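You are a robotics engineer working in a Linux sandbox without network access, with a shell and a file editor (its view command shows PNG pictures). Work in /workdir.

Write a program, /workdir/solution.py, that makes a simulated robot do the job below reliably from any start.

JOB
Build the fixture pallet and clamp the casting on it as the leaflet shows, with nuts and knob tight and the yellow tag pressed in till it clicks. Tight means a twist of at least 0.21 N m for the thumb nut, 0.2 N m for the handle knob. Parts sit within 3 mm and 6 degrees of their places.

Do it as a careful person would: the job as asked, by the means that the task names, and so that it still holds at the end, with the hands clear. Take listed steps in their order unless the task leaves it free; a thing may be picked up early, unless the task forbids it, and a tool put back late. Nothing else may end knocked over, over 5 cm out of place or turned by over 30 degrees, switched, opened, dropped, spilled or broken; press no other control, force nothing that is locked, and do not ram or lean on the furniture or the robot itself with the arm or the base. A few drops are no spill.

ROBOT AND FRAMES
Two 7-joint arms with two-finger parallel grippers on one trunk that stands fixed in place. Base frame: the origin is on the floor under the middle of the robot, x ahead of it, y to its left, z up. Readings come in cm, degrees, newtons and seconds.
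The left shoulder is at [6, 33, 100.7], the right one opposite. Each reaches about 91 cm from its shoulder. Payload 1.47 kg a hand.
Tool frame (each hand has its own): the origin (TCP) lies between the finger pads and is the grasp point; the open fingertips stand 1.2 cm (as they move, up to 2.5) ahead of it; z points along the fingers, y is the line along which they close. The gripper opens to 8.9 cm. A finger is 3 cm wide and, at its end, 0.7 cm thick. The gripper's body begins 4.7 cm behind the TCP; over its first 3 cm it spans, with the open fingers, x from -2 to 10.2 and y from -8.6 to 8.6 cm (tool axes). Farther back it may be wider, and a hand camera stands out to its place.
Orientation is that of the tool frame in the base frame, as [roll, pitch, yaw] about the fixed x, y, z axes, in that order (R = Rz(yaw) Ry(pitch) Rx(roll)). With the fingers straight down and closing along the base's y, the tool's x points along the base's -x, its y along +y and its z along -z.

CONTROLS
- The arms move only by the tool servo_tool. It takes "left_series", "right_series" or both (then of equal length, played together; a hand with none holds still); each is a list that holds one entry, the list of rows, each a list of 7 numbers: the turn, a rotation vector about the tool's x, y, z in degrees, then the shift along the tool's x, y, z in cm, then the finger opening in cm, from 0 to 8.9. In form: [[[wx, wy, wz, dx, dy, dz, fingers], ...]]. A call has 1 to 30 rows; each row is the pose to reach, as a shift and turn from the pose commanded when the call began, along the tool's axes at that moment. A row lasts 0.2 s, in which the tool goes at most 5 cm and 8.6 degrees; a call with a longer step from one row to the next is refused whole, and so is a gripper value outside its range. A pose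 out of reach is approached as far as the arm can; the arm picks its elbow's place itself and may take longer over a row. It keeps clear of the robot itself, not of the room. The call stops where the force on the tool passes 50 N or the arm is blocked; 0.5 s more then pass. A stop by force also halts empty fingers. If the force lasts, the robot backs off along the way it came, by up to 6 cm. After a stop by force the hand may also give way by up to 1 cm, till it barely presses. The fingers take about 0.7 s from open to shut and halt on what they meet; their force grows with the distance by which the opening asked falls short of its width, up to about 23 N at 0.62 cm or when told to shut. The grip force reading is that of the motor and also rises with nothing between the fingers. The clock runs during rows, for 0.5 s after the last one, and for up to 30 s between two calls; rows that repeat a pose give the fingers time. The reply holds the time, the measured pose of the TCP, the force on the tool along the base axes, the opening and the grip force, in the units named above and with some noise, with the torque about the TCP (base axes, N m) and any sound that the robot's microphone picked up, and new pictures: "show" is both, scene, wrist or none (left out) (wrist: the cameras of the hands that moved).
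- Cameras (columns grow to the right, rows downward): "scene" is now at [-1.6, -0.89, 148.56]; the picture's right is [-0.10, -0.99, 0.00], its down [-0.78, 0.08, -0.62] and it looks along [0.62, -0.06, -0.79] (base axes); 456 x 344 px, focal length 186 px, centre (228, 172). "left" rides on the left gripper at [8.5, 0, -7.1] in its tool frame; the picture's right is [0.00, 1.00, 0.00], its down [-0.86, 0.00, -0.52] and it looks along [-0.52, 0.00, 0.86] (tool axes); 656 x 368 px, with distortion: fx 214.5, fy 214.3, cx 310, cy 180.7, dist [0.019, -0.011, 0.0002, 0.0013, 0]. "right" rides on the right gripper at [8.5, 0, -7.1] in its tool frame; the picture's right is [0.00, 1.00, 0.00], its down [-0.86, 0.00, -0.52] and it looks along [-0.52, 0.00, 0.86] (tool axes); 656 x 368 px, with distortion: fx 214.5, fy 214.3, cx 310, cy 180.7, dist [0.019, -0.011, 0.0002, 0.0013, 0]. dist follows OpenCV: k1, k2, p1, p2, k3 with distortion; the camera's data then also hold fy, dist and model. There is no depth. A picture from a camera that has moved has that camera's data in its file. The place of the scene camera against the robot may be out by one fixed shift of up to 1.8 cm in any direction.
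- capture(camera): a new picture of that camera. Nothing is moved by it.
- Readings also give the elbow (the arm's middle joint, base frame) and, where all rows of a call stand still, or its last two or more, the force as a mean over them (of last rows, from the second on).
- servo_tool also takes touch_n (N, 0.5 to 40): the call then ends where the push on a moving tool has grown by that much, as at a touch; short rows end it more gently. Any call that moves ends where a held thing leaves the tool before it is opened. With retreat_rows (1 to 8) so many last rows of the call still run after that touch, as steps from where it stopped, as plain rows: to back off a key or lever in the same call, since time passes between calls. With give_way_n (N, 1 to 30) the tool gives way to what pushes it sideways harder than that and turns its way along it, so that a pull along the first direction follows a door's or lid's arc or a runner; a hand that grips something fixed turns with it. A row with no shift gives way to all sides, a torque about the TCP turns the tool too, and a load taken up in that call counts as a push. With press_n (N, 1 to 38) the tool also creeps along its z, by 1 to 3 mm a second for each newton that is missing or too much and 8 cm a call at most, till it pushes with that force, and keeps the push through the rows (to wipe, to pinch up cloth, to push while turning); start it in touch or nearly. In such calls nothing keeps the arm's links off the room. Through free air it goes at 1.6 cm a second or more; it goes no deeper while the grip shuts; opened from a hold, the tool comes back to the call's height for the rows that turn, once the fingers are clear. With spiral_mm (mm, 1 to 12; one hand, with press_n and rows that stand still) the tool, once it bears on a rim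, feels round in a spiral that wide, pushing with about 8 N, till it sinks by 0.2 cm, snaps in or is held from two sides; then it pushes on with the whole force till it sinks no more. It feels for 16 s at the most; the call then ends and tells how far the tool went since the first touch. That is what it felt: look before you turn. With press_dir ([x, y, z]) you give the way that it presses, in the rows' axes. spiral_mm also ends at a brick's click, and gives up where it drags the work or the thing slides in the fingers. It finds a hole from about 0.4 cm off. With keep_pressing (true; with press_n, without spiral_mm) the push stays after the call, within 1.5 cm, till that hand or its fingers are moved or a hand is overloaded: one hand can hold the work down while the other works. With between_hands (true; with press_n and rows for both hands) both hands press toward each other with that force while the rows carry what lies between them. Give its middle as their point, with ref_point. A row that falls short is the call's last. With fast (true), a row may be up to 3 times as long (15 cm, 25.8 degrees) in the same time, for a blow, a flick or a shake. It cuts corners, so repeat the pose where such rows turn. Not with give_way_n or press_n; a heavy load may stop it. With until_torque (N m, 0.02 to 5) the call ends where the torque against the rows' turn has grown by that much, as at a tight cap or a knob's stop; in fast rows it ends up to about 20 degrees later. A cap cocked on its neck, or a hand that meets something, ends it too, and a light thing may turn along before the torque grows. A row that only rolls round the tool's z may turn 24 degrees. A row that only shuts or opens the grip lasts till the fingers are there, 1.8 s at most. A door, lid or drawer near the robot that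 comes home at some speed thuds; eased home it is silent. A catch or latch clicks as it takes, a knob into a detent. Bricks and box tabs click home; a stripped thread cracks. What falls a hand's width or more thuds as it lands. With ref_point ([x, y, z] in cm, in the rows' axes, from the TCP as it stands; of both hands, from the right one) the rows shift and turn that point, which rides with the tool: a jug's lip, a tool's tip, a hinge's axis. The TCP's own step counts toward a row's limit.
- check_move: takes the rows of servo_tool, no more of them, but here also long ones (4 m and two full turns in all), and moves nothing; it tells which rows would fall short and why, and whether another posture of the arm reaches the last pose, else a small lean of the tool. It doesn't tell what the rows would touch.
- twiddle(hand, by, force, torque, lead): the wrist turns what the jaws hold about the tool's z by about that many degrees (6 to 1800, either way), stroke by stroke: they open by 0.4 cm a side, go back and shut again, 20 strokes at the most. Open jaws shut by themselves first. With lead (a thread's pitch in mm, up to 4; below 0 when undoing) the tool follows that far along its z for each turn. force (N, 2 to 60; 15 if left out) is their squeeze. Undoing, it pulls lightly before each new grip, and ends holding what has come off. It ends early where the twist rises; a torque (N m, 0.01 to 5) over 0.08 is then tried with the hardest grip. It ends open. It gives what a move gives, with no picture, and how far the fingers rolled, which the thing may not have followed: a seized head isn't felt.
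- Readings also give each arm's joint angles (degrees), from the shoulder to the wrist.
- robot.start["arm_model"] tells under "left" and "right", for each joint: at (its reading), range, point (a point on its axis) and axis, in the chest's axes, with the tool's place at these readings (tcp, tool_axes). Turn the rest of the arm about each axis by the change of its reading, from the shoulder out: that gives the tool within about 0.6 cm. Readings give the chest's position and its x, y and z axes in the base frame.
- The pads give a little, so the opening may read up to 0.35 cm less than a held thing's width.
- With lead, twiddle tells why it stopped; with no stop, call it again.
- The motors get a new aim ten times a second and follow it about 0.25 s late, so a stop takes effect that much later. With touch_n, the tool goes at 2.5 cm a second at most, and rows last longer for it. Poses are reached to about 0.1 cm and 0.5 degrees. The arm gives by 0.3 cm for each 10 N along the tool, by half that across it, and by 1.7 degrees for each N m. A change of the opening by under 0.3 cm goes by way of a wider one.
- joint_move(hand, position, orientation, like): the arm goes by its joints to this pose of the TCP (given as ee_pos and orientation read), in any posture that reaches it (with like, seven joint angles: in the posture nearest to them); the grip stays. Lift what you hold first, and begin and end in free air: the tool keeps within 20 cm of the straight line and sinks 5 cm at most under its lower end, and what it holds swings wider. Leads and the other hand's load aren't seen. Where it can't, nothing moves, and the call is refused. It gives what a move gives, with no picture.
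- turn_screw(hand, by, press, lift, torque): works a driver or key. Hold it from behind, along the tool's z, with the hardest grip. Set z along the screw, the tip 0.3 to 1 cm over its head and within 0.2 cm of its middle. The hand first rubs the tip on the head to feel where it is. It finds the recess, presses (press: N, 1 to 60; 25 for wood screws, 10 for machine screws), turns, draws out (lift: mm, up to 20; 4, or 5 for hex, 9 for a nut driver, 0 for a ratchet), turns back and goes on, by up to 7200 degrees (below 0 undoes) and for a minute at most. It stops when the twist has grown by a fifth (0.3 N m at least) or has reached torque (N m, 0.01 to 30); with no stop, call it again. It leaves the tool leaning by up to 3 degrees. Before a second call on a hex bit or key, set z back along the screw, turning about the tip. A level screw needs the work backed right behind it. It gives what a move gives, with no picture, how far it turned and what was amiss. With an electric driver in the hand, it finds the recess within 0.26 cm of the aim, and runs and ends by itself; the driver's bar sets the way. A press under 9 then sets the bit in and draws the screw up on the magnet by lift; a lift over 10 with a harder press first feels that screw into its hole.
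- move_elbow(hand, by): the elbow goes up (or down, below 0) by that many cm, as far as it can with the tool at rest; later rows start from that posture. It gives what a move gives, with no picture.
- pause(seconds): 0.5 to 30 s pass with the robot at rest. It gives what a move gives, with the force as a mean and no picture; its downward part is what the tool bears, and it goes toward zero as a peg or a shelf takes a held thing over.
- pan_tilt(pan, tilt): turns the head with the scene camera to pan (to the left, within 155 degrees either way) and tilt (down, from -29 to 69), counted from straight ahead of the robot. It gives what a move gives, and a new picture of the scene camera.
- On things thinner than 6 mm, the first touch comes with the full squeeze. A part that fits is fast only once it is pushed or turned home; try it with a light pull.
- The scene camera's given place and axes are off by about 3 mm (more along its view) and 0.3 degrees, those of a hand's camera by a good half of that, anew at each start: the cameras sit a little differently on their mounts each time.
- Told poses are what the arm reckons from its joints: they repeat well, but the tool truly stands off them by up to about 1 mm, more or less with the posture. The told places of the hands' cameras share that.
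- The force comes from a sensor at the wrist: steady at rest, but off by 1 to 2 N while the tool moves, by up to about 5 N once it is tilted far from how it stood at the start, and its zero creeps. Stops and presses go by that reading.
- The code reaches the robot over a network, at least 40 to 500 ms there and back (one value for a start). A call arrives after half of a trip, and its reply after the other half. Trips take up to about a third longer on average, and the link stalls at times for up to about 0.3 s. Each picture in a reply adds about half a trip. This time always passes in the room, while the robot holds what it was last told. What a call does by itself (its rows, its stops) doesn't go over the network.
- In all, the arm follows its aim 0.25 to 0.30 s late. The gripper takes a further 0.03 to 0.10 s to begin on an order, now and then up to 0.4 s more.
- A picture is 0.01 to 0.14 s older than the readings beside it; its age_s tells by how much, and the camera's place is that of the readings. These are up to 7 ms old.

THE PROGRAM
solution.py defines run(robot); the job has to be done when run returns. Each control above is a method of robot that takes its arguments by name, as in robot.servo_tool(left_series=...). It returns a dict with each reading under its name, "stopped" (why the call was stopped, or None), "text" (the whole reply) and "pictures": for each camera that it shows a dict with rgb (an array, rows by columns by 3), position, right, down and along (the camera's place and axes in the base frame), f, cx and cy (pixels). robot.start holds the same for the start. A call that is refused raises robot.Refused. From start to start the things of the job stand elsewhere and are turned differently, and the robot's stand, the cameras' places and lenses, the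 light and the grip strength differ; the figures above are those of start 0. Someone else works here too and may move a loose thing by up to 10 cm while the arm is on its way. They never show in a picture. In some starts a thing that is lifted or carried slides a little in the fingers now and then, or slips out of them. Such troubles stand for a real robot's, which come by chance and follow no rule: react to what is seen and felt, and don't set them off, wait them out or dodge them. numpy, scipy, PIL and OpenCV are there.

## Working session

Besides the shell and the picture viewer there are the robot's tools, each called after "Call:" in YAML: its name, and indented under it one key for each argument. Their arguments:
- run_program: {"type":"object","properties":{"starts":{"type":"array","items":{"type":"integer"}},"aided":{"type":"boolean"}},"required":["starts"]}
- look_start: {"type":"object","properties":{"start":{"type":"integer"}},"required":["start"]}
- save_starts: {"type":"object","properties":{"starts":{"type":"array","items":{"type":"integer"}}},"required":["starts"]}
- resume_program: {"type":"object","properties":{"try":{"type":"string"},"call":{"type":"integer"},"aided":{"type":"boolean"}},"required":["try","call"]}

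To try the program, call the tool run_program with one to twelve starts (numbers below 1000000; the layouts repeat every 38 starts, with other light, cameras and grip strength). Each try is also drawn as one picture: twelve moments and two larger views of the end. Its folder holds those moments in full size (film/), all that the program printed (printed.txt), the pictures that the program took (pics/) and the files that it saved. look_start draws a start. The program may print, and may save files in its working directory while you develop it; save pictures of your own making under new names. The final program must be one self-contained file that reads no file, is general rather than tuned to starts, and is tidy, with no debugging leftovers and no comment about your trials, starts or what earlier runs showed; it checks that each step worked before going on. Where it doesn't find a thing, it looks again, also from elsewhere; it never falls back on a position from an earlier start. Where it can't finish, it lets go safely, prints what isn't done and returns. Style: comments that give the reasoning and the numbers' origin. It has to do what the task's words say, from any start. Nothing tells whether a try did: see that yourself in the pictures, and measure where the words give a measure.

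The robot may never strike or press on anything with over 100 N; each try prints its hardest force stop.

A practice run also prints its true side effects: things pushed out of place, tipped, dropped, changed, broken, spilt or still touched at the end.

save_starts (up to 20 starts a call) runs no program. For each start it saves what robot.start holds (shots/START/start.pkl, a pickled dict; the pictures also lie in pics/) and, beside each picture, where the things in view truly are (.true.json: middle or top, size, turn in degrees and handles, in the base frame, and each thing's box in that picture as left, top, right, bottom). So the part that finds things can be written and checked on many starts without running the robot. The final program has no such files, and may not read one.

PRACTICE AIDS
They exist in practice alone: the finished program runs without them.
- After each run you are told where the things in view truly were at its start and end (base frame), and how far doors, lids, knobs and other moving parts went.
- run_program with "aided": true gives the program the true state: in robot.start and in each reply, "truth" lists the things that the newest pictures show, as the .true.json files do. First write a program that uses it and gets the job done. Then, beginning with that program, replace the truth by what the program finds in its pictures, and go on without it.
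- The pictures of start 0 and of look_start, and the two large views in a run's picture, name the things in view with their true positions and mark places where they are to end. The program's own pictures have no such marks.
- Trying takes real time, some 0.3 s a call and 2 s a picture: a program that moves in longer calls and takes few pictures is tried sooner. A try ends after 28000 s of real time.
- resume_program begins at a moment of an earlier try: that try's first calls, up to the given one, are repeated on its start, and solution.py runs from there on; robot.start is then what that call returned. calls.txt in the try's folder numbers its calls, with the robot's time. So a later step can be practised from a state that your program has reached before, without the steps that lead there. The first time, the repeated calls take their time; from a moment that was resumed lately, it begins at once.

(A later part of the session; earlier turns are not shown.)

```bash
cd /workdir; cat src/8_job.py
```

```text
# ---------------------------------------------------------------- the leaflet's steps

class Step:
    """One part to fit: its seat in the pallet's frame, and how far above the seat it first meets its bush or stud."""

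    def __init__(self, shape, guide, bottom, yaw=0.0, hole=0.0):
        self.shape, self.entry = shape, guide[2] - bottom
        self.seat = pose((guide[0], guide[1], bottom - shape.low)) @ spin(Z, yaw) @ pose((-hole, 0, 0))
        self.screwed = shape in (NUT, KNOB)
        self.lift = max(self.entry, CLAMP_STUDS[0, 2] - bottom) + SLIDE     # it has to get over the clamp studs
        self.drop = 0.35 if shape is WASHER else 0.0        # the pads reach below a washer


# Each part's bottom is the top of the one under it. The far posts go first, while the near ones are not yet in the way.
STEPS = ([Step(POST, bush, -1.1) for bush in BUSHES[:4]]
         + [Step(TAG, BUSHES[5], -0.6), Step(DATUM, BUSHES[4], -1.1)]
         + [Step(PILLAR, CENTRE_STUD, 0), Step(SPIGOT, CENTRE_STUD, 4.6), Step(NUT, CENTRE_STUD, 7.5)]
         + [Step(BLOCK, HANDLE_STUD, TONGUE, 90), Step(KNOB, HANDLE_STUD, TONGUE + 2.2)]
         + [Step(SLEEVE, stud, 0) for stud in CLAMP_STUDS]
         + [Step(CASTING, CENTRE_STUD, 5.5, 90)]
         + [Step(FINGER, stud, 8.9, bearing(-stud), -1.1) for stud in CLAMP_STUDS]
         + [Step(WASHER, stud, 9.9) for stud in CLAMP_STUDS]
         + [Step(NUT, stud, 10.4) for stud in CLAMP_STUDS])

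# The survey: each camera's x and y from the pallet's middle, and the tool's lean and roll. The pictures overlap all
# over the table and show the pallet from three sides for the calibration.
SURVEY = {'left': [(-5, 46, 0, 0), (5, 44, 25, 0), (-5, 26, 0, 0), (6, 14, 20, 0), (-4, 2, 0, -80), (-4, 8, 0, 70),
                   (-10, 34, 0, 50), (-14, 42, 0, -20), (5, 34, 25, 0)],
          'right': [(-5, -50, 0, 0), (6, -50, 25, 0), (6, -33, 25, 0), (-5, -32, 0, 0), (-16, -42, 0, -50), (-5, -24, 0, 50),
                    (7, -14, 25, 0), (-6, -6, 0, -70), (-6, 0, 0, 80)]}
SIGHT = np.array([-0.515, 0, 0.857])    # where a hand's camera looks, in the tool frame
PITCH = 0.11                            # of the threads, as the nuts were seen to sink
TWIST = 0.3                             # N m: 0.21 is asked; the rest covers the torque sensor's error


class Job:
    def __init__(self, robot):
        self.robot, self.world, self.sounds = robot, None, []
        self.arms = {side: Arm(robot, side, self.sounds) for side in SIDES}
        self.at_seat = None     # the part that has been brought to the present step's seat

    # ---------------------------------------------------------------- getting about

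    def obstacles(self, *without):
        return Obstacles(self.world.heights(without))

    def above(self, arm, tool):
        """The pose over tool from which the hand, with what it holds, can travel freely."""
        load = apply(arm.hold, arm.held.shape.surface[::3]) if arm.held else None
        return raised(tool, self.obstacles().lifts(tool[None], arm.opening, load)[0])

    def travel(self, arm, goal, **options):
        """Takes a hand up, across and down to goal, once the other hand is out of the way."""
        for other in self.arms.values():
            if other is not arm and difference(other.at, PARKED[other.side])[0] > 3:
                self.fly(other, PARKED[other.side])
        self.fly(arm, goal, **options)

    def fly(self, arm, goal, **options):
        way = arm.way_to(goal)
        load = apply(arm.hold, arm.held.shape.surface[::3]) if arm.held else None
        need = way[:, 2, 3] + self.obstacles().lifts(way, arm.opening, load)
        # The way climbs gently and has a single crest, so that cutting its corners costs no clearance.
        along = np.linalg.norm(way[:, :2, 3] - way[0, :2, 3], axis=1)
        need = (need - 0.6 * abs(along[:, None] - along)).max(1)
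        way[:, 2, 3] = np.minimum(np.maximum.accumulate(need), np.maximum.accumulate(need[::-1])[::-1])
        pace = 0.55 if arm.held and arm.held.shape is CASTING else 1.0
        legs = [paced(leg, step * pace, 8 * pace) for leg, step in (([arm.at, way[0]], 3), (way, 4.5), ([way[-1], goal], 2.5))]
        arm.aim = arm.at
        # The last pose is held for a row: a picture is older than its readings.
        if follow({arm: np.concatenate(legs + [[goal]])}, **options)['stopped']:
            raise Mishap(f'the {arm.side} hand was stopped on its way')

    def withdraw(self, arm):
        """Straight up into free air."""
        arm.line(self.above(arm, arm.aim))

    def relax(self):
        """The arms pick their elbows' places themselves, and over many moves the shoulder joints wind up against each other."""
        for arm in self.arms.values():
            if max(abs(arm.joints[[0, 2, 4]])) > 110:
                self.fly(arm, PARKED[arm.side])
                arm.unwind()
                note('unwound', arm.side, arm.joints)  # dev

    # ---------------------------------------------------------------- looking

    def sweep(self, pallet):
        """Both cameras' pictures of the whole table, from 29 cm above it."""
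        views = {side: [] for side in SIDES}
        for stations in zip(*SURVEY.values()):
            paths = {}
            for (side, arm), (x, y, lean, roll) in zip(self.arms.items(), stations):
                eye = np.r_[pallet[:2, 3] + (x, y), 103]
                axes = reaching(side, eye, lean, roll)
                goals = pose(eye - axes @ CAMERA - np.outer(np.arange(30), unit((eye - SHOULDERS[side]) * (1, 1, 0))), axes)
                goal = goals[np.argmax(posture(side, goals)[0] < 62)]       # drawn in till it is within reach
                arm.aim, paths[arm] = arm.at, np.concatenate([paced(arm.way_to(goal)), [goal]])
            follow(paths, show='wrist')
            for side, arm in self.arms.items():
                views[side].append(arm.view())
        return views

    def survey(self):
        """Finds the pallet, the cameras' true mounts, the rack, the leaflet and the parts."""
        follow({arm: paced(arm.way_to(PARKED[side])) for side, arm in self.arms.items()})
        for pan in (0, 12, -12):
            scene = View(self.robot.pan_tilt(pan=pan, tilt=48)['pictures']['scene'])
            rough = rough_pallet(scene)
            if rough is not None:
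                views = self.sweep(rough)
                pallet, errors, sightings = calibrate(views, rough)
                if sightings >= 6:
                    break
        else:
            raise Mishap('the pallet is not to be seen')
        scene.told[:3, 3] += pallet[:3, 3] - rough[:3, 3]
        for side, arm in self.arms.items():
            arm.mount, arm.error = views[side][0].mount, errors[side]
            arm.read(arm.reply)
            for view in views[side]:
                view.told[:3, 3] -= arm.error
        views = views['left'] + views['right']
        self.world = World(pallet)
        self.world.find_rack(views)
        self.world.find_leaflet(views, scene)
        self.world.identify(self.world.things, views)
        note('survey', pallet[:3, 3], bearing(pallet[:3, 0]), errors, sightings, self.world)  # dev

    def survey_again(self):
        for arm in self.arms.values():
            self.fly(arm, PARKED[arm.side])
        views = sum(self.sweep(self.world.pallet).values(), [])
        self.world.find_rack(views)
        self.world.identify([thing for thing in self.world.loose() if thing is not self.at_seat and not thing.perched], views)
        note('survey again', self.world)  # dev

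    def look_at(self, place, seen=(), distance=17):
        """A picture of a place, from a side that differs from those already seen."""
        choices, obstacles = [], self.obstacles()
        lean, roll = grid((0, 20, 40), np.arange(-150, 151, 30)).T
        for side, arm in self.arms.items():
            axes = reaching(side, place, lean, roll)
            tools = pose(place - axes @ (CAMERA + distance * SIGHT), axes)
            tools = raised(tools, obstacles.lifts(tools, OPEN))
            eyes = apply(tools, [CAMERA])[:, 0]
            far, turned = difference(tools, arm.at)
            cost = strain(side, tools) + far / 25 + turned / 180 + np.linalg.norm(eyes - place, axis=1) / 8 \
                + ramp(angle(eyes - place, Z), 35, 70) * 3
            cost += 4 * ramp(-np.min([angle(eyes - place, v.eye - place) for v in seen] + [np.full(len(eyes), 90)], 0), -45, 0)
            sight = place + (eyes - place)[:, None] * np.linspace(0.25, 0.9, 12)[:, None]
            cost += 3 * (sight[..., 2] < obstacles.top(sight, 0.8)).any(1)
            choices.append((cost.min(), side, tools[cost.argmin()]))
        cost, side, tool = min(choices, key=lambda choice: choice[0])
        if not np.isfinite(cost):
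            raise Mishap('a place is out of sight')
        self.travel(self.arms[side], tool, show='wrist')
        return self.arms[side].view()

    def seek(self, thing, place, views=()):
        """Looks for a thing that was moved or dropped near place; if it isn't there, all over the table."""
        views = list(views)
        for _ in range(2):
            views.append(self.look_at(place, views, 27))
            self.world.identify([thing], views, place, 16)
            note('seek', thing)  # dev
            if thing.merit > 0.75 * SURE[thing.shape]:
                return
        self.survey_again()

    def confirm(self, thing, view):
        """Corrects a thing's pose from a close picture; one in doubt is also seen from another side."""
        world, shape, place = self.world, thing.shape, thing.place
        world.hide([view], world.others(thing))
        T, score = world.refine(shape, thing.pose, [view], 0.25)
        snap(f'look {score:.2f} was {thing.merit:.2f} {T[:3, 3] - place}', shape, T, view)  # dev
        stayed = np.linalg.norm(T[:3, 3] - place) < 0.7 and score > max(0.5 * thing.merit, 0.2)
        if stayed and (thing.checked or abs(T[2, 2]) > 0.999 and world.sure(Thing(shape, T, score + 0.08))):
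            thing.pose, thing.checked = thing.pose if thing.leaning else T, True
        else:
            views = [view, self.look_at(place, [view])]
            world.identify([thing], views, place, 3)
            note('second look', thing)  # dev
            [snap(f'second {thing.merit:.2f}', shape, thing.pose, v) for v in views if thing.pose is not None]  # dev
            thing.checked = thing.merit > 0.55 * SURE[shape]
            if not thing.checked:
                world.blanks.append((shape, place))
                self.seek(thing, place, views)
        self.notice(view, thing)

    def notice(self, view, known):
        """Follows up other loose things that the picture no longer shows where they were."""
        world = self.world
        for thing in world.others(known):
            if thing.placed or thing.perched or thing.shape is CASTING or np.linalg.norm(view.eye - thing.place) > 28:
                continue
            world.hide([view], world.others(thing))
            if view.sees(apply(thing.pose, thing.shape.surface[::5])).all() and \
                    world.refine(thing.shape, thing.pose, [view], 0.2)[1] < 0.3 * thing.merit:
                found = world.search(thing.shape, [view], world.others(thing), thing.place, 12, count=1)
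                note('notice', thing, found[:1])  # dev
                if found and found[0].merit > 0.9 * SURE[thing.shape]:
                    thing.pose, thing.merit, thing.leaning, thing.checked = found[0].pose, found[0].merit, False, False

    def check_hold(self, arm, view):
        """Notices if the part has slid down or swung between the pads.

        The pose that it was gripped in is known better than one picture can tell, so only a clear change counts.
        """
        shape, start = arm.held.shape, arm.at @ arm.hold
        level = unit(np.cross(arm.at[:3, 1], Z))
        axes = np.transpose([level, arm.at[:3, 1], np.cross(level, arm.at[:3, 1])])
        to_beat = max(fit(shape, start, [view], (0.06, 0.04, 0.08, 0, 1.5, 0), axes, 5, held=True)[1], 0.15) + 0.2
        slide, swing = grid(span(0, min(SLIDE, 2 * shape.radius), 0.25), np.arange(-30, 31, 5)).T
        poses = pose(arm.at[:3, 3]) @ spin(axes[:, 1], swing) @ pose(-arm.at[:3, 3]) @ raised(start, -slide)
        T, score = max((fit(shape, T, [view], (0.1, 0, 0.15, 0, 3, 0), axes, 6, held=True)
                        for T in poses[np.argsort(-merit(shape, poses, [view], 1.5, held=True))[:3]]), key=lambda r: r[1])
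        pixels = np.hypot(*np.subtract(view.project(shape.surface, T), view.project(shape.surface, start))[:2]).max()
        snap(f'hold {to_beat - 0.2:.2f} other {score:.2f} {(T - start)[:3, 3] @ axes} {turn_of(T[:3, :3] @ start[:3, :3].T) @ axes[:, 1]:.0f} px {pixels:.0f}', shape, start, view, T)  # dev
        if score > to_beat and pixels > 3:
            note('slide')  # dev
            arm.hold = inverse(arm.at) @ T

    def bush_offset(self, view, seat):
        """The arm's error at this posture, from how the bushes near the seat appear shifted."""
        shifts, weights = [np.zeros(3)], [0.1]
        for k, u, v in sight_bushes(view, self.world.pallet, 0.4):
            bush, ray = self.world.on_pallet(BUSHES[k]), view.pose[:3, :3] @ inverse(view.K) @ (u, v, 1)
            shifts.append(view.eye + ray * (bush[2] - view.eye[2]) / ray[2] - bush)
            weights.append(1 / (1 + np.linalg.norm((bush - seat[:3, 3])[:2]) / 3))
            note('  bush', k, shifts[-1], weights[-1])  # dev
        return np.average(shifts, 0, weights)

    # ---------------------------------------------------------------- taking and putting

    def fetch(self, planner, things):
        """Picks up the best of the things; returns the plan that it was picked up for."""
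        looked = None
        for _ in range(9):
            things = [thing for thing in things if thing.pose is not None]
            if not things:
                raise Mishap(f'no {planner.shape.name} is to be seen')
            plan = planner.best(things)
            note('plan', plan)  # dev
            if plan.cost > LAST_RESORT and (any(map(self.move_aside, planner.in_the_way(things))) or self.drag(planner, things)):
                continue
            if not np.isfinite(plan.cost):
                raise Mishap(f'there is no way to grip the {planner.shape.name}')
            arm, thing = self.arms[plan.side], plan.thing
            arm.opening = OPEN
            hover = self.above(arm, plan.grasp)
            far, turned = difference(arm.at, hover)
            # A picture from where the hand now is cancels most of the arm's and the camera's errors.
            if looked == (thing, arm) and (thing.checked or thing.perched) and far < 6 and turned < 35:
                self.pick(arm, plan)
                return plan
            self.travel(arm, hover, show='wrist')
            if not thing.perched:
                self.confirm(thing, arm.view())
            looked = thing, arm
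            things = [thing] if thing.checked or thing.perched else self.world.loose(thing.shape)
< truncated lines 264-359 >
..., OPEN))
        self.withdraw(arm)
        arm.grip(OPEN, **options)

    def poise(self, arm, goal, height):
        """Lines the held part up over goal, at least that high; returns the tool's pose with the part at goal."""
        tool = goal @ inverse(arm.hold)
        arm.settle(raised(tool, max(arm.at[2, 3] - tool[2, 3], height)))
        return tool

    def set_down(self, plan):
        """Puts the held part on a free spot, to be gripped anew."""
        arm, thing = self.arms[plan.side], plan.thing
        self.carry(arm, plan.goal, SLIDE)
        height = self.poise(arm, plan.goal, 1)[2, 3]
        arm.lower(height - 0.3, 4, height)
        thing.pose = pose((*(arm.at @ arm.hold)[:2, 3], plan.goal[2, 3]), plan.goal[:3, :3])
        thing.leaning, thing.moved = False, True
        self.let_go(arm)

    def insert(self, arm, step, seat):
        """Lowers the held part into its bush or onto its stud; tells whether it was felt to go all the way."""
        height = self.poise(arm, seat, step.entry + 1)[2, 3]
        # A nut gets only as far as the thread's start, 0.15 to 0.5 past the stud's tip.
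        home = step.entry - 0.15 if step.screwed else 0.22
        left = arm.lower(height + step.drop, 5, height + step.entry)
        note(f'  insert left {left:.2f} of {step.entry:.2f}', (arm.at - seat @ inverse(arm.hold))[:2, 3], arm.force)  # dev
        self.still_held(arm)
        if left > home:
            guided = arm.feel_round()
            left = arm.lower(height + step.drop, 8)
            note(f'  spiral {guided} left {left:.2f}', (arm.at - seat @ inverse(arm.hold))[:2, 3], arm.force)  # dev
            self.still_held(arm)
            if not (guided or step.screwed or left + step.drop < step.entry - 0.35):
                raise Mishap(f'the {step.shape.name} does not go in')
        return left <= home

    def snapped(self):
        return self.sounds[-1:] == ['snap']

    def click(self, arm):
        """Presses the tag till it is heard to snap in and stays in when let go.

        Between tries it can right itself in the open fingers, which then take it a little higher up.
        """
        for force in (10, 20, 30):
            arm.lower(arm.at[2, 3] - 1.5, force)
            arm.grip(arm.width + 2 * CLEARANCE)
            note('  press', force, self.sounds)  # dev
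            if self.snapped():
                return
            arm.line(raised(arm.aim, 0.15))
            arm.grip(0)
        raise Mishap('the tag does not click')

    # ---------------------------------------------------------------- screwing

    def start_thread(self, arm):
        """Turns the held nut with a light push till a pull shows that the thread has caught."""
        for _ in range(4):
            middle = (arm.at @ arm.hold)[:3, 3]
            arc = pose(middle) @ spin(Z, -np.arange(10, 201, 10)) @ pose(-middle) @ arm.aim
            free = strain(arm.side, arc) + self.obstacles().cost(arc, arm.width) < LAST_RESORT
            degrees = max(10 * np.argmin(np.r_[free, False]), 50)
            arm.line(raised(arm.aim, -0.2))         # 4 N, by the arm's give
            turned, _ = arm.swivel(middle, degrees, PITCH * degrees / 360, until_torque=0.15)
            arm.line(raised(arm.aim, 0.2))
            before = arm.at[2, 3]
            arm.line(raised(arm.aim, 0.3))
            note(f'  thread turned {turned:.0f} rise {arm.at[2, 3] - before:.2f}', arm.force)  # dev
            self.still_held(arm)
            if arm.at[2, 3] - before < 0.17:
                arm.line(raised(arm.aim, -0.3))
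                return
            arm.swivel(middle, -turned)
            arm.lower(arm.at[2, 3] - 1, 4, arm.at[2, 3] - 0.3)
            arm.feel_round()
            arm.line(raised(arm.aim, 0.1))
            arm.lower(arm.at[2, 3] - 1, 4, arm.at[2, 3] - 0.3)
        raise Mishap(f'the {arm.held.shape.name} does not take the thread')

    def screwing_grip(self, thing, seat):
        """The hand, its pose at the seat and the stroke that turn a nut fastest."""
        holds, _, costs = grips(thing.shape)
        poses = variants(thing.shape, seat)
        centred = np.linalg.norm(np.cross(holds[:, :3, 3] - Z * np.mean(HANDLES[thing.shape][0][2:]), holds[:, :3, 2]), axis=1) < 0.6
        table = handling(thing.shape, poses, self.obstacles(thing), 1.5, centred)
        stroke = 15 * room_to_turn(table)
        straight = (holds[:, 2, 2] < -0.999) & (abs(holds[:, 0, 3]) < 0.01)
        seconds = 360 * (0.4 / np.where(straight, 24, 8) + 4 / np.maximum(stroke, 1))       # for one turn
        far = np.array([difference(seat, arm.at)[0] for arm in self.arms.values()])
        cost = seconds / 8 + 0.3 * table + 2 * costs + far[:, None, None] / 25
        k, p, g = np.unravel_index(cost.argmin(), cost.shape)
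        if not np.isfinite(cost.min()) or stroke[k, p, g] < 30:
            raise Mishap(f'there is no room to turn the {thing.shape.name}')
        return self.arms[SIDES[k]], poses[p] @ holds[g], stroke[k, p, g]

    def stroke(self, arm, middle, degrees):
        """Turns the gripped nut, fast while it runs freely. Returns how far it got and whether it is tight.

        Tight is two slow turns that the twist ends, or in which the pads slip under nearly as much.
        """
        idle, stops = arm.twist(middle), 0
        turned, stopped = arm.swivel(middle, degrees, until_torque=0.12)
        note(f'  stroke {turned:.0f} {stopped}', arm.force, arm.torque)  # dev
        while stopped and degrees - turned > 10 and stops < 2:
            more, stopped = arm.swivel(middle, min(degrees - turned, 120), pace=5, until_torque=TWIST)
            note(f'   slow +{more:.0f} {stopped} twist {arm.twist(middle) - idle:.2f}', arm.force, arm.torque)  # dev
            stopped |= abs(arm.twist(middle) - idle) > 0.8 * TWIST
            turned, stops = turned + more, stops + stopped
        return turned, stops == 2

    def tighten(self, thing, seat):
        """Runs a nut down its thread, stroke by stroke, till it is tight."""
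        middle, width = thing.place.copy(), HANDLES[thing.shape][0][1]
        arm, tool, degrees = self.screwing_grip(thing, pose((*middle[:2], seat[2, 3])))
        tool_height = tool[2, 3] - seat[2, 3]       # over the nut's middle
        note('screwing', arm.side, degrees, angle(tool[:3, 2], -Z))  # dev
        opening = arm.opening = width + 2 * CLEARANCE + 0.1
        over = raised(tool, middle[2] - seat[2, 3] + 2)
        self.travel(arm, over)
        arm.settle(over)
        if arm.lower(middle[2] + tool_height + 0.08, 7) > 0.3:
            raise Mishap(f'the fingers met something on the way to the {thing.shape.name}')
        arm.aim = pose((*tool[:2, 3], arm.aim[2, 3]), tool[:3, :3])
        for total in range(0, 14 * 360, degrees):       # the longest thread has 10 turns
            arm.grip(0)
            if abs(arm.gap - width) > 0.35:
                raise Mishap(f'the {thing.shape.name} is not on its stud')
            if not total:       # in case the thread has yet to catch
                arm.line(raised(arm.aim, -0.15))
            turned, tight = self.stroke(arm, middle, degrees)
            if tight:
                thing.pose = seat
                return self.let_go(arm)
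            arm.grip(opening)
            arm.swivel(middle, -turned)
            thing.pose = raised(thing.pose, -min(PITCH * turned / 360, thing.place[2] - seat[2, 3]))
            if (lag := arm.aim[2, 3] - tool_height - thing.place[2]) > 0.25:
                arm.line(raised(arm.aim, -lag))
        raise Mishap(f'the {thing.shape.name} does not get tight')

    # ---------------------------------------------------------------- the job

    def inspect(self, step, seat, view, felt):
        """Makes sure from pictures that the part is on its seat, or a nut on its stud; if not, it counts as loose again.

        The pictures tell heights only to 0.5 cm. So if it was felt to go home, it takes more to doubt that.
        """
        world, shape, thing, views = self.world, step.shape, self.at_seat, [view]
        reckoned, thing.pose = thing.pose, None
        while True:
            world.hide(views, [other for other in world.others() if other.place[2] > seat[2, 3]
                               or np.linalg.norm((other.place - seat[:3, 3])[:2]) > 3])
            reach = (0.06, 0.06, 0.2, 0, 0, 0 if shape.round else 3)
            T, score = max((fit(shape, raised(seat, up), views, reach, rounds=6) for up in span(0, step.entry, 0.8)),
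                           key=lambda result: result[1] - (0.15 if felt else 0.03) * (result[0][2, 3] > seat[2, 3] + 0.5))
            proud = T[2, 3] > seat[2, 3] + 0.5
            snap(f'seated {score:.2f} {(T - seat)[:3, 3]} {difference(T, seat)[1]:.1f} felt {felt}', shape, T, views[-1], seat)  # dev
            if len(views) == 2 or felt and not proud and score > 0.55 * SURE[shape]:
                break
            views.append(self.look_at(seat[:3, 3], views))
        self.at_seat = None
        if score > (0.8 if felt and proud else 0.4) * SURE[shape]:
            if proud and not step.screwed or shape is TAG and not self.snapped():
                thing.pose, thing.perched = T, True
                return
        elif felt:
            world.identify([thing], views, seat[:3, 3], 12)
            if thing.merit > 0.9 * SURE[shape] and np.linalg.norm((thing.place - seat[:3, 3])[:2]) > 1:
                return
        else:
            self.seek(thing, seat[:3, 3], views)
            if thing.pose is not None:
                return
        self.at_seat, thing.pose = thing, reckoned

    def bring(self, step, seat):
        """Fetches a part for the step, puts it on its seat and lets go; a nut is left with its thread caught."""
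        world, planner = self.world, Planner(self.world, self.arms, step.shape, step)
        things = world.loose(step.shape)
        if all(thing.pose is None for thing in things):
            self.survey_again()
        # One that has fallen on the pallet goes first.
        things = [thing for thing in things if thing.pose is not None and world.floor(thing.place) > PLATE - 1][:1] or things
        for _ in range(5):
            plan = self.fetch(planner, things)
            if plan.final:
                break
            self.set_down(plan)
            things = [plan.thing]
        else:
            raise Mishap(f'the {step.shape.name} does not come to lie well')
        arm, thing, goal = self.arms[plan.side], plan.thing, raised(plan.goal, -step.drop)
        view = self.carry(arm, goal, 7.5 if step.shape is CASTING else step.entry + SLIDE)
        if step.shape in (POST, TAG, DATUM):
            goal = pose(self.bush_offset(view, goal)) @ goal
        self.at_seat, thing.pose = thing, None
        felt = self.insert(arm, step, goal)
        if step.screwed:
            self.start_thread(arm)
            thing.pose, arm.held = pose((*(arm.at @ arm.hold)[:2, 3], seat[2, 3] + step.entry - 0.4)), None
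            arm.grip(arm.gap + 2 * CLEARANCE + 0.1)
            return
        if step.shape is TAG:
            self.click(arm)
        thing.pose = seat
        self.let_go(arm, show='wrist')
        self.inspect(step, seat, arm.view(), felt or step.shape is TAG)
        if not self.at_seat:
            raise Mishap(f'the {step.shape.name} is not on its seat')

    def fit_part(self, step):
        """One step of the leaflet. After a mishap at the seat it first sees how far the part got."""
        seat = self.world.pallet @ step.seat
        self.relax()
        if self.at_seat:
            if self.at_seat.pose is None:       # it slipped from the fingers there
                self.at_seat.pose = raised(seat, (step.entry - 0.3) * step.screwed)
            self.inspect(step, seat, self.look_at(seat[:3, 3]), False)
        if not self.at_seat:
            if step.shape in (SLEEVE, CASTING):
                self.clear_round()
            self.bring(step, seat)
        if step.screwed:
            self.tighten(self.at_seat, seat)
        self.at_seat.placed, self.at_seat = True, None

    def free_hands(self):
        """The hands go up and put down what they hold. Returns what has fallen from them, and from where."""
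        fallen = []
        for arm in self.arms.values():
            arm.aim, thing = arm.at, arm.held
            if not thing and arm.opening == 0:
                self.let_go(arm)
            self.withdraw(arm)
            if thing and arm.gap > 0.4:
                arm.width, self.at_seat = float(arm.gap), None
                self.put_aside(arm)
            elif thing and thing is not self.at_seat:
                fallen.append((thing, np.r_[arm.at[:2, 3], TABLE + 2]))
            arm.held = None
            arm.grip(OPEN)
        return fallen

    def put_aside(self, arm):
        """Sets the held part down in the attitude that it has, on the handiest free spot."""
        thing, now = arm.held, arm.at @ arm.hold
        spots = np.reshape(Planner(self.world, self.arms, thing.shape).spots(thing, 20)[0], (-1, 1, 3))
        goals = pose(spots, turn(np.outer(np.arange(0, 360, 30), Z)) @ now[:3, :3]).reshape(-1, 4, 4)
        goals = self.world.settled(thing.shape, goals)
        tools = goals @ inverse(arm.hold)
        cost = strain(arm.side, tools) + strain(arm.side, raised(tools, 12)) + np.dot((1 / 30, 1 / 180), difference(tools, arm.at)) \
            + np.minimum(self.obstacles().cost(tools, arm.width), LAST_RESORT)
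        self.set_down(Plan(0, thing, arm.side, now, 0, goals[cost.argmin()], False))

    def insist(self, step):
        for attempt in range(7):
            try:
                if attempt:
                    for thing, place in self.free_hands():
                        self.seek(thing, place)
                if attempt == 3:        # something that was moved unseen may be in the way
                    self.survey_again()
                return self.fit_part(step)
            except (Mishap, self.robot.Refused) as mishap:
                print(f'{step.shape.name}: {mishap}')
                note('MISHAP', mishap)  # dev
        raise Mishap(f'the {step.shape.name} could not be fitted')

    def leave(self):
        for _ in range(3):
            with contextlib.suppress(Mishap, self.robot.Refused):
                if any(arm.opening < OPEN for arm in self.arms.values()):
                    self.free_hands()
                for arm in self.arms.values():
                    self.fly(arm, PARKED[arm.side])
                return


def run(robot):
    job, left = Job(robot), list(STEPS)
    begin(job, left)  # dev
    try:
        job.survey()
        while left:
            checkpoint(job, left[0])  # dev
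            job.insist(left[0])
            left.pop(0)
    except (Mishap, robot.Refused) as mishap:
        print(f'Stopped: {mishap}. Not done:', ', '.join(step.shape.name for step in left))
    if job.world:
        job.leave()
```

```bash
cd /workdir; sed -n 260,362p src/8_job.py; cat src/6_arm.py
```

```text
            if not thing.perched:
                self.confirm(thing, arm.view())
            looked = thing, arm
            things = [thing] if thing.checked or thing.perched else self.world.loose(thing.shape)
        raise Mishap(f'the {planner.shape.name} does not hold still in the pictures')

    def move_aside(self, thing):
        """Puts a thing on a spot where it is out of the way; tells whether there was a way to."""
        planner = Planner(self.world, self.arms, thing.shape)
        possible = planner.best([thing]).cost < LAST_RESORT
        note('aside', thing, possible)  # dev
        if possible:
            self.set_down(self.fetch(planner, [thing]))
        return possible

    def drag(self, planner, things):
        """Slides one of the things into the open; tells whether there was a way to."""
        cost, thing, arm, tool, shift = min((way for thing in things for way in planner.drags(thing)),
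                                            key=lambda way: way[0], default=[np.inf] * 5)
        note('drag', cost, thing, shift)  # dev
        if cost > LAST_RESORT:
            return False
        arm.opening = 0
        self.travel(arm, raised(tool, 3))
        arm.settle(raised(tool, 3))
        arm.lower(tool[2, 3] - 1, 4, tool[2, 3])
        follow({arm: paced([arm.aim, pose(shift) @ arm.aim], 0.5)}, press_n=4, press_dir=(-arm.aim[2, :3]).tolist())
        arm.aim = arm.at
        self.let_go(arm)
        self.seek(thing, thing.place + shift / 2)
        return True

    def clear_round(self):
        """The sleeves and the casting will stand in the fingers' way, so what lies close by the pallet is moved first."""
        world = self.world
        coming = [Thing(step.shape, world.pallet @ step.seat) for step in STEPS if step.shape in (SLEEVE, CASTING)]
        for thing in world.loose(FINGER) + world.loose(WASHER) + world.loose(NUT):
            if thing.pose is not None and np.linalg.norm(thing.place - world.pallet[:3, 3]) < 22:
                planner, gone = Planner(world, self.arms, thing.shape), world.loose(SLEEVE) + world.loose(CASTING)
                now, later = planner.at_start(thing)[1].min(), planner.at_start(thing, gone, coming)[1].min()
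                if later > min(now + 1, 4.5):
                    self.set_down(self.fetch(planner, [thing]))

    def pick(self, arm, plan):
        thing, grasp, width = plan.thing, plan.grasp, plan.width
        # As wide as there is room for: the closing fingers then make up for an error in the part's place.
        others, openings = self.obstacles(thing), np.minimum(width + CLEARANCE * np.array([7, 4, 2]), OPEN)
        arm.opening = next((opening for opening in openings if others.admit(grasp, width, opening)), openings[-1])
        # Quickly to 1 cm over whatever stands near the fingers, and from there by feel.
        near = raised(grasp, 1 - min(self.obstacles().room(grasp[None], hand_points(width, OPEN)[0], 1.6)[0], -1))
        over = raised(near, max(arm.at[2, 3] - near[2, 3], 0))
        arm.aim, thing.checked, thing.perched = arm.at, False, False
        follow({arm: np.concatenate([paced([arm.at, over]), [over], paced([over, near], 2.5)])})
        arm.settle(near)
        if arm.lower(grasp[2, 3] + 0.08, 7) > 0.3:
            raise Mishap(f'the fingers met something on the way to the {thing.shape.name}')
        arm.grip(0)
        error = inverse(arm.at) @ grasp
        note('gripped', arm.gap, error[:3, 3], turn_of(error[:3, :3]))  # dev
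        if not -0.4 < arm.gap - width < 0.3:
            self.world.blanks += [(thing.shape, thing.place)] * int(arm.gap < width - 1)
            arm.grip(min(max(width, arm.gap) + 2 * CLEARANCE, OPEN))
            raise Mishap(f'the fingers did not close well on the {thing.shape.name}')
        # The pads centre the part along the closing line and leave it as it lay in their plane.
        arm.hold = pose(error[:3, 3] * (1, 0, 1), turn(turn_of(error[:3, :3]) * Y)) @ plan.hold
        if thing.shape is CASTING:
            arm.hold = arm.hold @ inverse(SAGGING)
        arm.held, arm.width, thing.pose = thing, float(arm.gap), None
        # Slowly at first, since it may be on a pin or in a hole.
        arm.line(raised(arm.aim, {SLEEVE: 4, CASTING: 7}.get(thing.shape, 1.5)), 1.0)

    def still_held(self, arm):
        if abs(arm.gap - arm.width) > 0.35:
            raise Mishap(f'the {arm.held.shape.name} slipped from the fingers')

    def carry(self, arm, goal, height):
        """Brings the held part to that height over goal and sees how it sits in the fingers now."""
        self.still_held(arm)
        self.travel(arm, raised(goal, height) @ inverse(arm.hold), show='wrist')
        self.still_held(arm)
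        view = arm.view()
        if arm.held.shape is not CASTING:
            self.check_hold(arm, view)
            return view
        for reach in (0.7, 0.2):        # its sag changes as the hand leans to level it
            T, score = fit(CASTING, arm.at @ arm.hold, [view], np.array([1, 1, 1, 6, 6, 4]) * reach, rounds=12)
            snap(f'casting {score:.2f} {(T - arm.at @ arm.hold)[:3, 3]} {turn_of(T[:3, :3] @ (arm.at @ arm.hold)[:3, :3].T)}', CASTING, T, view)  # dev
            if score < 0.3:
                raise Mishap('the casting is not seen well in the hand')
            arm.hold = inverse(arm.at) @ T
            arm.aim = arm.at
            arm.line(raised(goal, height if reach > 0.5 else 4.5) @ inverse(arm.hold), 1.0, 2.5)
            arm.grip(0, show='wrist')
            view = arm.view()
        arm.hold = inverse(arm.at) @ fit(CASTING, arm.at @ arm.hold, [view], (0.15, 0.15, 0.15, 1, 1, 1), rounds=10)[0]
        return view

    def let_go(self, arm, **options):
        arm.held = None
        arm.grip(min(arm.gap + 2 * CLEARANCE + 0.1, OPEN))
        self.withdraw(arm)
        arm.grip(OPEN, **options)



# ---------------------------------------------------------------- the arms

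SHOULDERS = {'left': np.array([6, 33, 100.7]), 'right': np.array([6, -33, 100.7])}
DOWN = np.diag([-1., 1., -1.])      # the tool pointing straight down
OPEN = 8.9
LAST_RESORT = 20    # the cost of a pose with the arm or the wrist almost straight, against about 1 for an awkward one
PARKED = {'left': pose((36, 46, 108), turn(Z * 180) @ DOWN), 'right': pose((36, -46, 108), turn(Z * 180) @ DOWN)}
RELAXED = {'left': [-11, -30, -9, 126, -4, 84, -19], 'right': [12, -34, -26, 126, -14, 86, -8]}     # the joints there


class Mishap(Exception):
    """Something went wrong that looking again and another try may mend."""


def posture(side, T):
    """For tool poses, with the elbow up: the wrist's distance from the shoulder, its bend and its roll.

    The lengths are those of robot.start['arm_model']: upper arm 35.1, forearm 29.8 (cranked by 12.7 degrees),
    and the tool 24.7 ahead of the wrist and 7.6 beside it.
    """
    z = T[..., :3, 2]
    flange = T[..., :3, 3] - 24.7 * z - SHOULDERS[side]
    beside = unit((flange + 20 * z) * (1, 1, 0))
    for _ in range(6):
        wrist = flange - 7.6 * beside
        distance = np.linalg.norm(wrist, axis=-1, keepdims=True)
        corner = np.arccos(np.clip((35.1 ** 2 + distance ** 2 - 29.8 ** 2) / (2 * 35.1 * distance), -1, 1))
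        slope = np.arcsin(wrist[..., 2:] / distance) - corner - np.radians(12.7)
        forearm = unit(wrist * (1, 1, 0)) * np.cos(slope) + Z * np.sin(slope)
        beside = unit(forearm - np.sum(forearm * z, -1, keepdims=True) * z)
    # Where the wrist would have to bend backwards, the arm keeps it about straight and swings its elbow.
    forwards = unit(flange - np.sum(flange * z, -1, keepdims=True) * z)
    bent = np.sum(beside * forwards, -1) > 0
    beside = np.where(bent[..., None], beside, forwards)
    return (np.linalg.norm(flange - 7.6 * beside, axis=-1), angle(forearm, z) * bent,
            bearing(np.einsum('...i,...ij->...j', beside, T[..., :3, :3])))


def strain(side, T):
    """0 for easy tool poses, rising towards the stretched arm, the straight wrist and the roll's stops; inf beyond."""
    distance, bend, roll = posture(side, T)
    behind = T[..., 0, 3] - 24.7 * T[..., 0, 2]      # how far the wrist stays from the trunk
    possible = (distance < 64) & (distance > 17) & (bend < 150) & (abs(roll) < 166) & (behind > 20)
    cost = 1.5 * ramp(distance, 58, 63) ** 2 + ramp(-bend, -38, -18) ** 2 + 0.5 * ramp(abs(roll), 130, 166) ** 2 \
        + ramp(-distance, -24, -17) + ramp(-behind, -26, -20) + LAST_RESORT * ((distance > 63) | (bend < 18))
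    return np.where(possible, cost, np.inf)


def reaching(side, place, lean, roll):
    """Tool axes that lean outwards from the shoulder; at a roll of 0 the camera is on the far side."""
    outwards = bearing(place - SHOULDERS[side])
    return turn(Z * outwards) @ turn(np.multiply.outer(lean, -Y)) @ turn(np.multiply.outer(np.add(roll, 180), Z)) @ DOWN


def raised(T, by):
    return pose(T[..., :3, 3] + np.multiply.outer(by, Z), T[..., :3, :3])


def difference(a, b):
    """The distance and the angle between poses."""
    cosine = (np.sum(a[..., :3, :3] * b[..., :3, :3], (-1, -2)) - 1) / 2
    return np.linalg.norm(a[..., :3, 3] - b[..., :3, 3], axis=-1), np.degrees(np.arccos(np.clip(cosine, -1, 1)))


def paced(waypoints, step=4.5, swing=8.0, ease=True):
    """One pose a row along the waypoints, at most step and swing apart; with ease it starts and ends slowly."""
    waypoints = np.array(waypoints)
    distance, turned = difference(waypoints[:-1], waypoints[1:])
    times = np.r_[0, np.cumsum(np.maximum(distance / step, turned / swing) + 1e-6)]
    shares = np.ones(int(np.ceil(times[-1] + (1.2 if ease and times[-1] > 0.4 else 0))))
    shares[[0, -1]] = 0.4 if ease else 1
    when = np.minimum(np.cumsum(shares) / shares.sum() * times[-1], times[-1])
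    places = np.transpose([np.interp(when, times, waypoints[:, i, 3]) for i in range(3)])
    return pose(places, Slerp(times, Rotation.from_matrix(waypoints[:, :3, :3]))(when).as_matrix())


def follow(paths, **options):
    """Moves arms together, each along its poses, in as few calls as the limits on rows allow."""
    length = max(map(len, paths.values()))
    paths = {arm: np.concatenate([path, path[[-1] * (length - len(path))]]) for arm, path in paths.items()}
    show, done = options.pop('show', 'none'), 0
    while done < length:
        rows = {arm: arm.rows(path[done:done + 30]) for arm, path in paths.items()}
        # Towards half a turn, rotation vectors run faster than the tool turns.
        steps = np.max([np.linalg.norm(np.diff(r[:, :3], axis=0), axis=1) for r in rows.values()], 0)
        count = 1 + np.argmax(np.r_[steps, 9] > 8.5)
        reply = next(iter(paths)).robot.servo_tool(
            **{arm.side + '_series': [r[:count].tolist()] for arm, r in rows.items()},
            show=show if done + count == length else 'none', **options)
        for arm, path in paths.items():
            arm.read(reply)
            if not reply['stopped']:
                arm.aim = path[done + count - 1]
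            elif 'touch_n' in options or 'until_torque' in options:     # the aim stays on the way, as far as the tool got
                way = paced([arm.aim, *path[done:done + count]], 0.02, 0.3, False)
                arm.aim = way[np.dot((1, 0.03), difference(way, arm.at)).argmin()]
            else:
                arm.aim = arm.at
        if reply['stopped']:
            break
        done += count
    return reply


class Arm:
    """at is the tool's measured pose and aim the pose last asked for; they differ where the tool bears on something."""

    def __init__(self, robot, side, sounds):
        self.robot, self.side, self.sounds = robot, side, sounds
        self.mount, self.error = np.eye(4), np.zeros(3)     # from the calibration
        self.opening = OPEN
        self.held = self.hold = self.width = None           # the thing in the hand, its pose in the tool frame, the gap
        self.read(robot.start)
        self.aim = self.at

    def read(self, reply):
        place, orientation, self.force, self.torque, self.gap, self.joints = (
            np.array(reply[f'{self.side}_{name}'], float)
            for name in ('ee_pos', 'orientation', 'force', 'torque', 'finger_gap', 'joint angles'))
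        self.at = pose(place - self.error, Rotation.from_euler('xyz', orientation, degrees=True).as_matrix())
        self.roll = self.joints[6] if self.side == 'left' else -self.joints[6]
        self.reply = reply
        self.sounds += re.findall('snap|pop', ' '.join(re.findall('^heard.*', reply['text'], re.MULTILINE)))

    def rows(self, poses):
        local = inverse(self.aim) @ poses
        return np.c_[turn_of(local[:, :3, :3]), local[:, :3, 3], np.full(len(poses), self.opening)]

    def view(self):
        """The picture of the last reply, or a new one."""
        pictures = self.reply.get('pictures') or {}
        picture = pictures.get(self.side) or self.robot.capture(camera=self.side)['pictures'][self.side]
        view = View(picture, self.mount, float(self.gap))
        view.told[:3, 3] -= self.error
        return view

    def way_to(self, goal):
        """Poses about 2 cm apart from here to goal, turning the way round that the wrist's stops allow."""
        ends = np.array([self.at, goal])
        leans = align(-Z, ends[:, :3, 2])
        yaws = bearing((turn(-leans) @ ends[:, :3, :3] @ DOWN)[:, :, 0])
        swept = np.diff(bearing(ends[:, :3, 3] - SHOULDERS[self.side]))[0] + posture(self.side, goal)[2] - self.roll
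        yaws[1] = yaws[0] + swept + wrap(yaws[1] - yaws[0] - swept)
        t = np.linspace(0, 1, 2 + int(max(difference(*ends)[0] / 2, abs(yaws[1] - yaws[0]) / 6, difference(*ends)[1] / 4)))
        mix = np.c_[1 - t, t]
        return pose(mix @ ends[:, :3, 3], turn(mix @ leans) @ turn(np.outer(mix @ yaws, Z)) @ DOWN)

    def line(self, goal, step=3.0, swing=8.0, **options):
        """Straight to goal, starting from the pose last asked for. Tells whether it was stopped."""
        return bool(follow({self: paced([self.aim, goal], step, swing, 'touch_n' not in options)}, **options)['stopped'])

    def settle(self, goal):
        """In free air: brings the measured pose to goal. The servo scatters by 0.06 cm, so finer tries gain nothing."""
        for within in (0.05, 0.14, 0.2):
            distance, turned = difference(self.at, goal)
            self.aim = self.at
            if distance < within and turned < 7 * within:
                return
            if self.line(goal, 1.5, 4.0):
                raise Mishap(f'the {self.side} hand met something')
        if difference(self.at, goal)[0] > 0.25:
            raise Mishap(f'the {self.side} arm does not get there')

    def grip(self, opening, **options):
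        self.opening = opening
        follow({self: np.array([self.aim])}, **options)

    def lower(self, height, force=5, rim=-np.inf):
        """Lowers the tool to that height or till it bears on something; returns how far above the height it stays.

        A stop comes 0.25 s late, so it goes slowly at the end and about the height of a rim that it may meet.
        The moving sensor gives false touches, and a chamfer first feels like a stop. So it goes on, from where it
        was pushed aside to, for as long as it gains depth.
        """
        for tries in range(8):
            before, heights = self.at[2, 3], [self.aim[2, 3]]
            while len(heights) < 2 or heights[-1] > height:
                step = min(0.5, max(0.25, heights[-1] - height - 0.4), max(0.12, abs(heights[-1] - rim) - 0.35))
                heights.append(max(heights[-1] - step, height - 0.08))
            place = (self.at if tries else self.aim)[:2, 3]
            stopped = follow({self: pose([(*place, z) for z in heights[1:]], self.aim[:3, :3])}, touch_n=force)['stopped']
            if not stopped or self.at[2, 3] < height + 0.1 or before - self.at[2, 3] < 0.06:
                break
        return self.at[2, 3] - height

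    def feel_round(self):
        """Presses down in a spiral. Tells whether the held part found its hole or stud, or was already held by it."""
        reply = follow({self: np.array([self.aim] * 2)}, press_n=6, spiral_mm=3, press_dir=(-self.aim[2, :3]).tolist())
        self.aim = self.at
        return 'it sank and bears again' in reply['text']

    def twist(self, middle):
        """The torque on the tool about the vertical through middle, in N m."""
        return self.torque[2] + np.cross((self.at[:3, 3] - middle) / 100, self.force)[2]

    def unwind(self):
        """From the parked pose, back to the relaxed posture; it stays as it is if the way there is barred."""
        with contextlib.suppress(self.robot.Refused):
            self.read(self.robot.joint_move(hand=self.side, position=PARKED[self.side][:3, 3].tolist(),
                                            orientation=[180, 0, 0], like=RELAXED[self.side]))
            self.aim = self.at

    def swivel(self, middle, degrees, sink=0.0, pace=24.0, **options):
        """Turns the tool clockwise about the vertical through middle. Returns how far it got, and whether it was stopped."""
        start = self.aim
        if angle(start[:3, 2], -Z) < 0.7 and np.linalg.norm((start[:3, 3] - middle)[:2]) < 0.02 and not sink:
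            # Rows that only roll may be three times as long as others.
            angles, roll = np.linspace(0, degrees, 1 + int(np.ceil(abs(degrees) / pace)))[1:], self.roll
            rows = [[0, 0, float(a), 0, 0, 0, self.opening] for a in angles]
            self.read(self.robot.servo_tool(**{self.side + '_series': [rows]}, **options))
            turned = roll - self.roll if self.reply['stopped'] else degrees
            self.aim = start @ spin(Z, turned)
        else:
            shares = np.linspace(0, 1, 1 + int(np.ceil(abs(degrees) / min(pace, 8))))[1:]
            path = pose(middle - np.outer(shares, sink * Z)) @ spin(Z, -degrees * shares) @ pose(-middle) @ start
            follow({self: path}, **options)
            turned = degrees * shares[difference(path, self.aim)[1].argmin()]
        return turned, bool(self.reply['stopped'])
```

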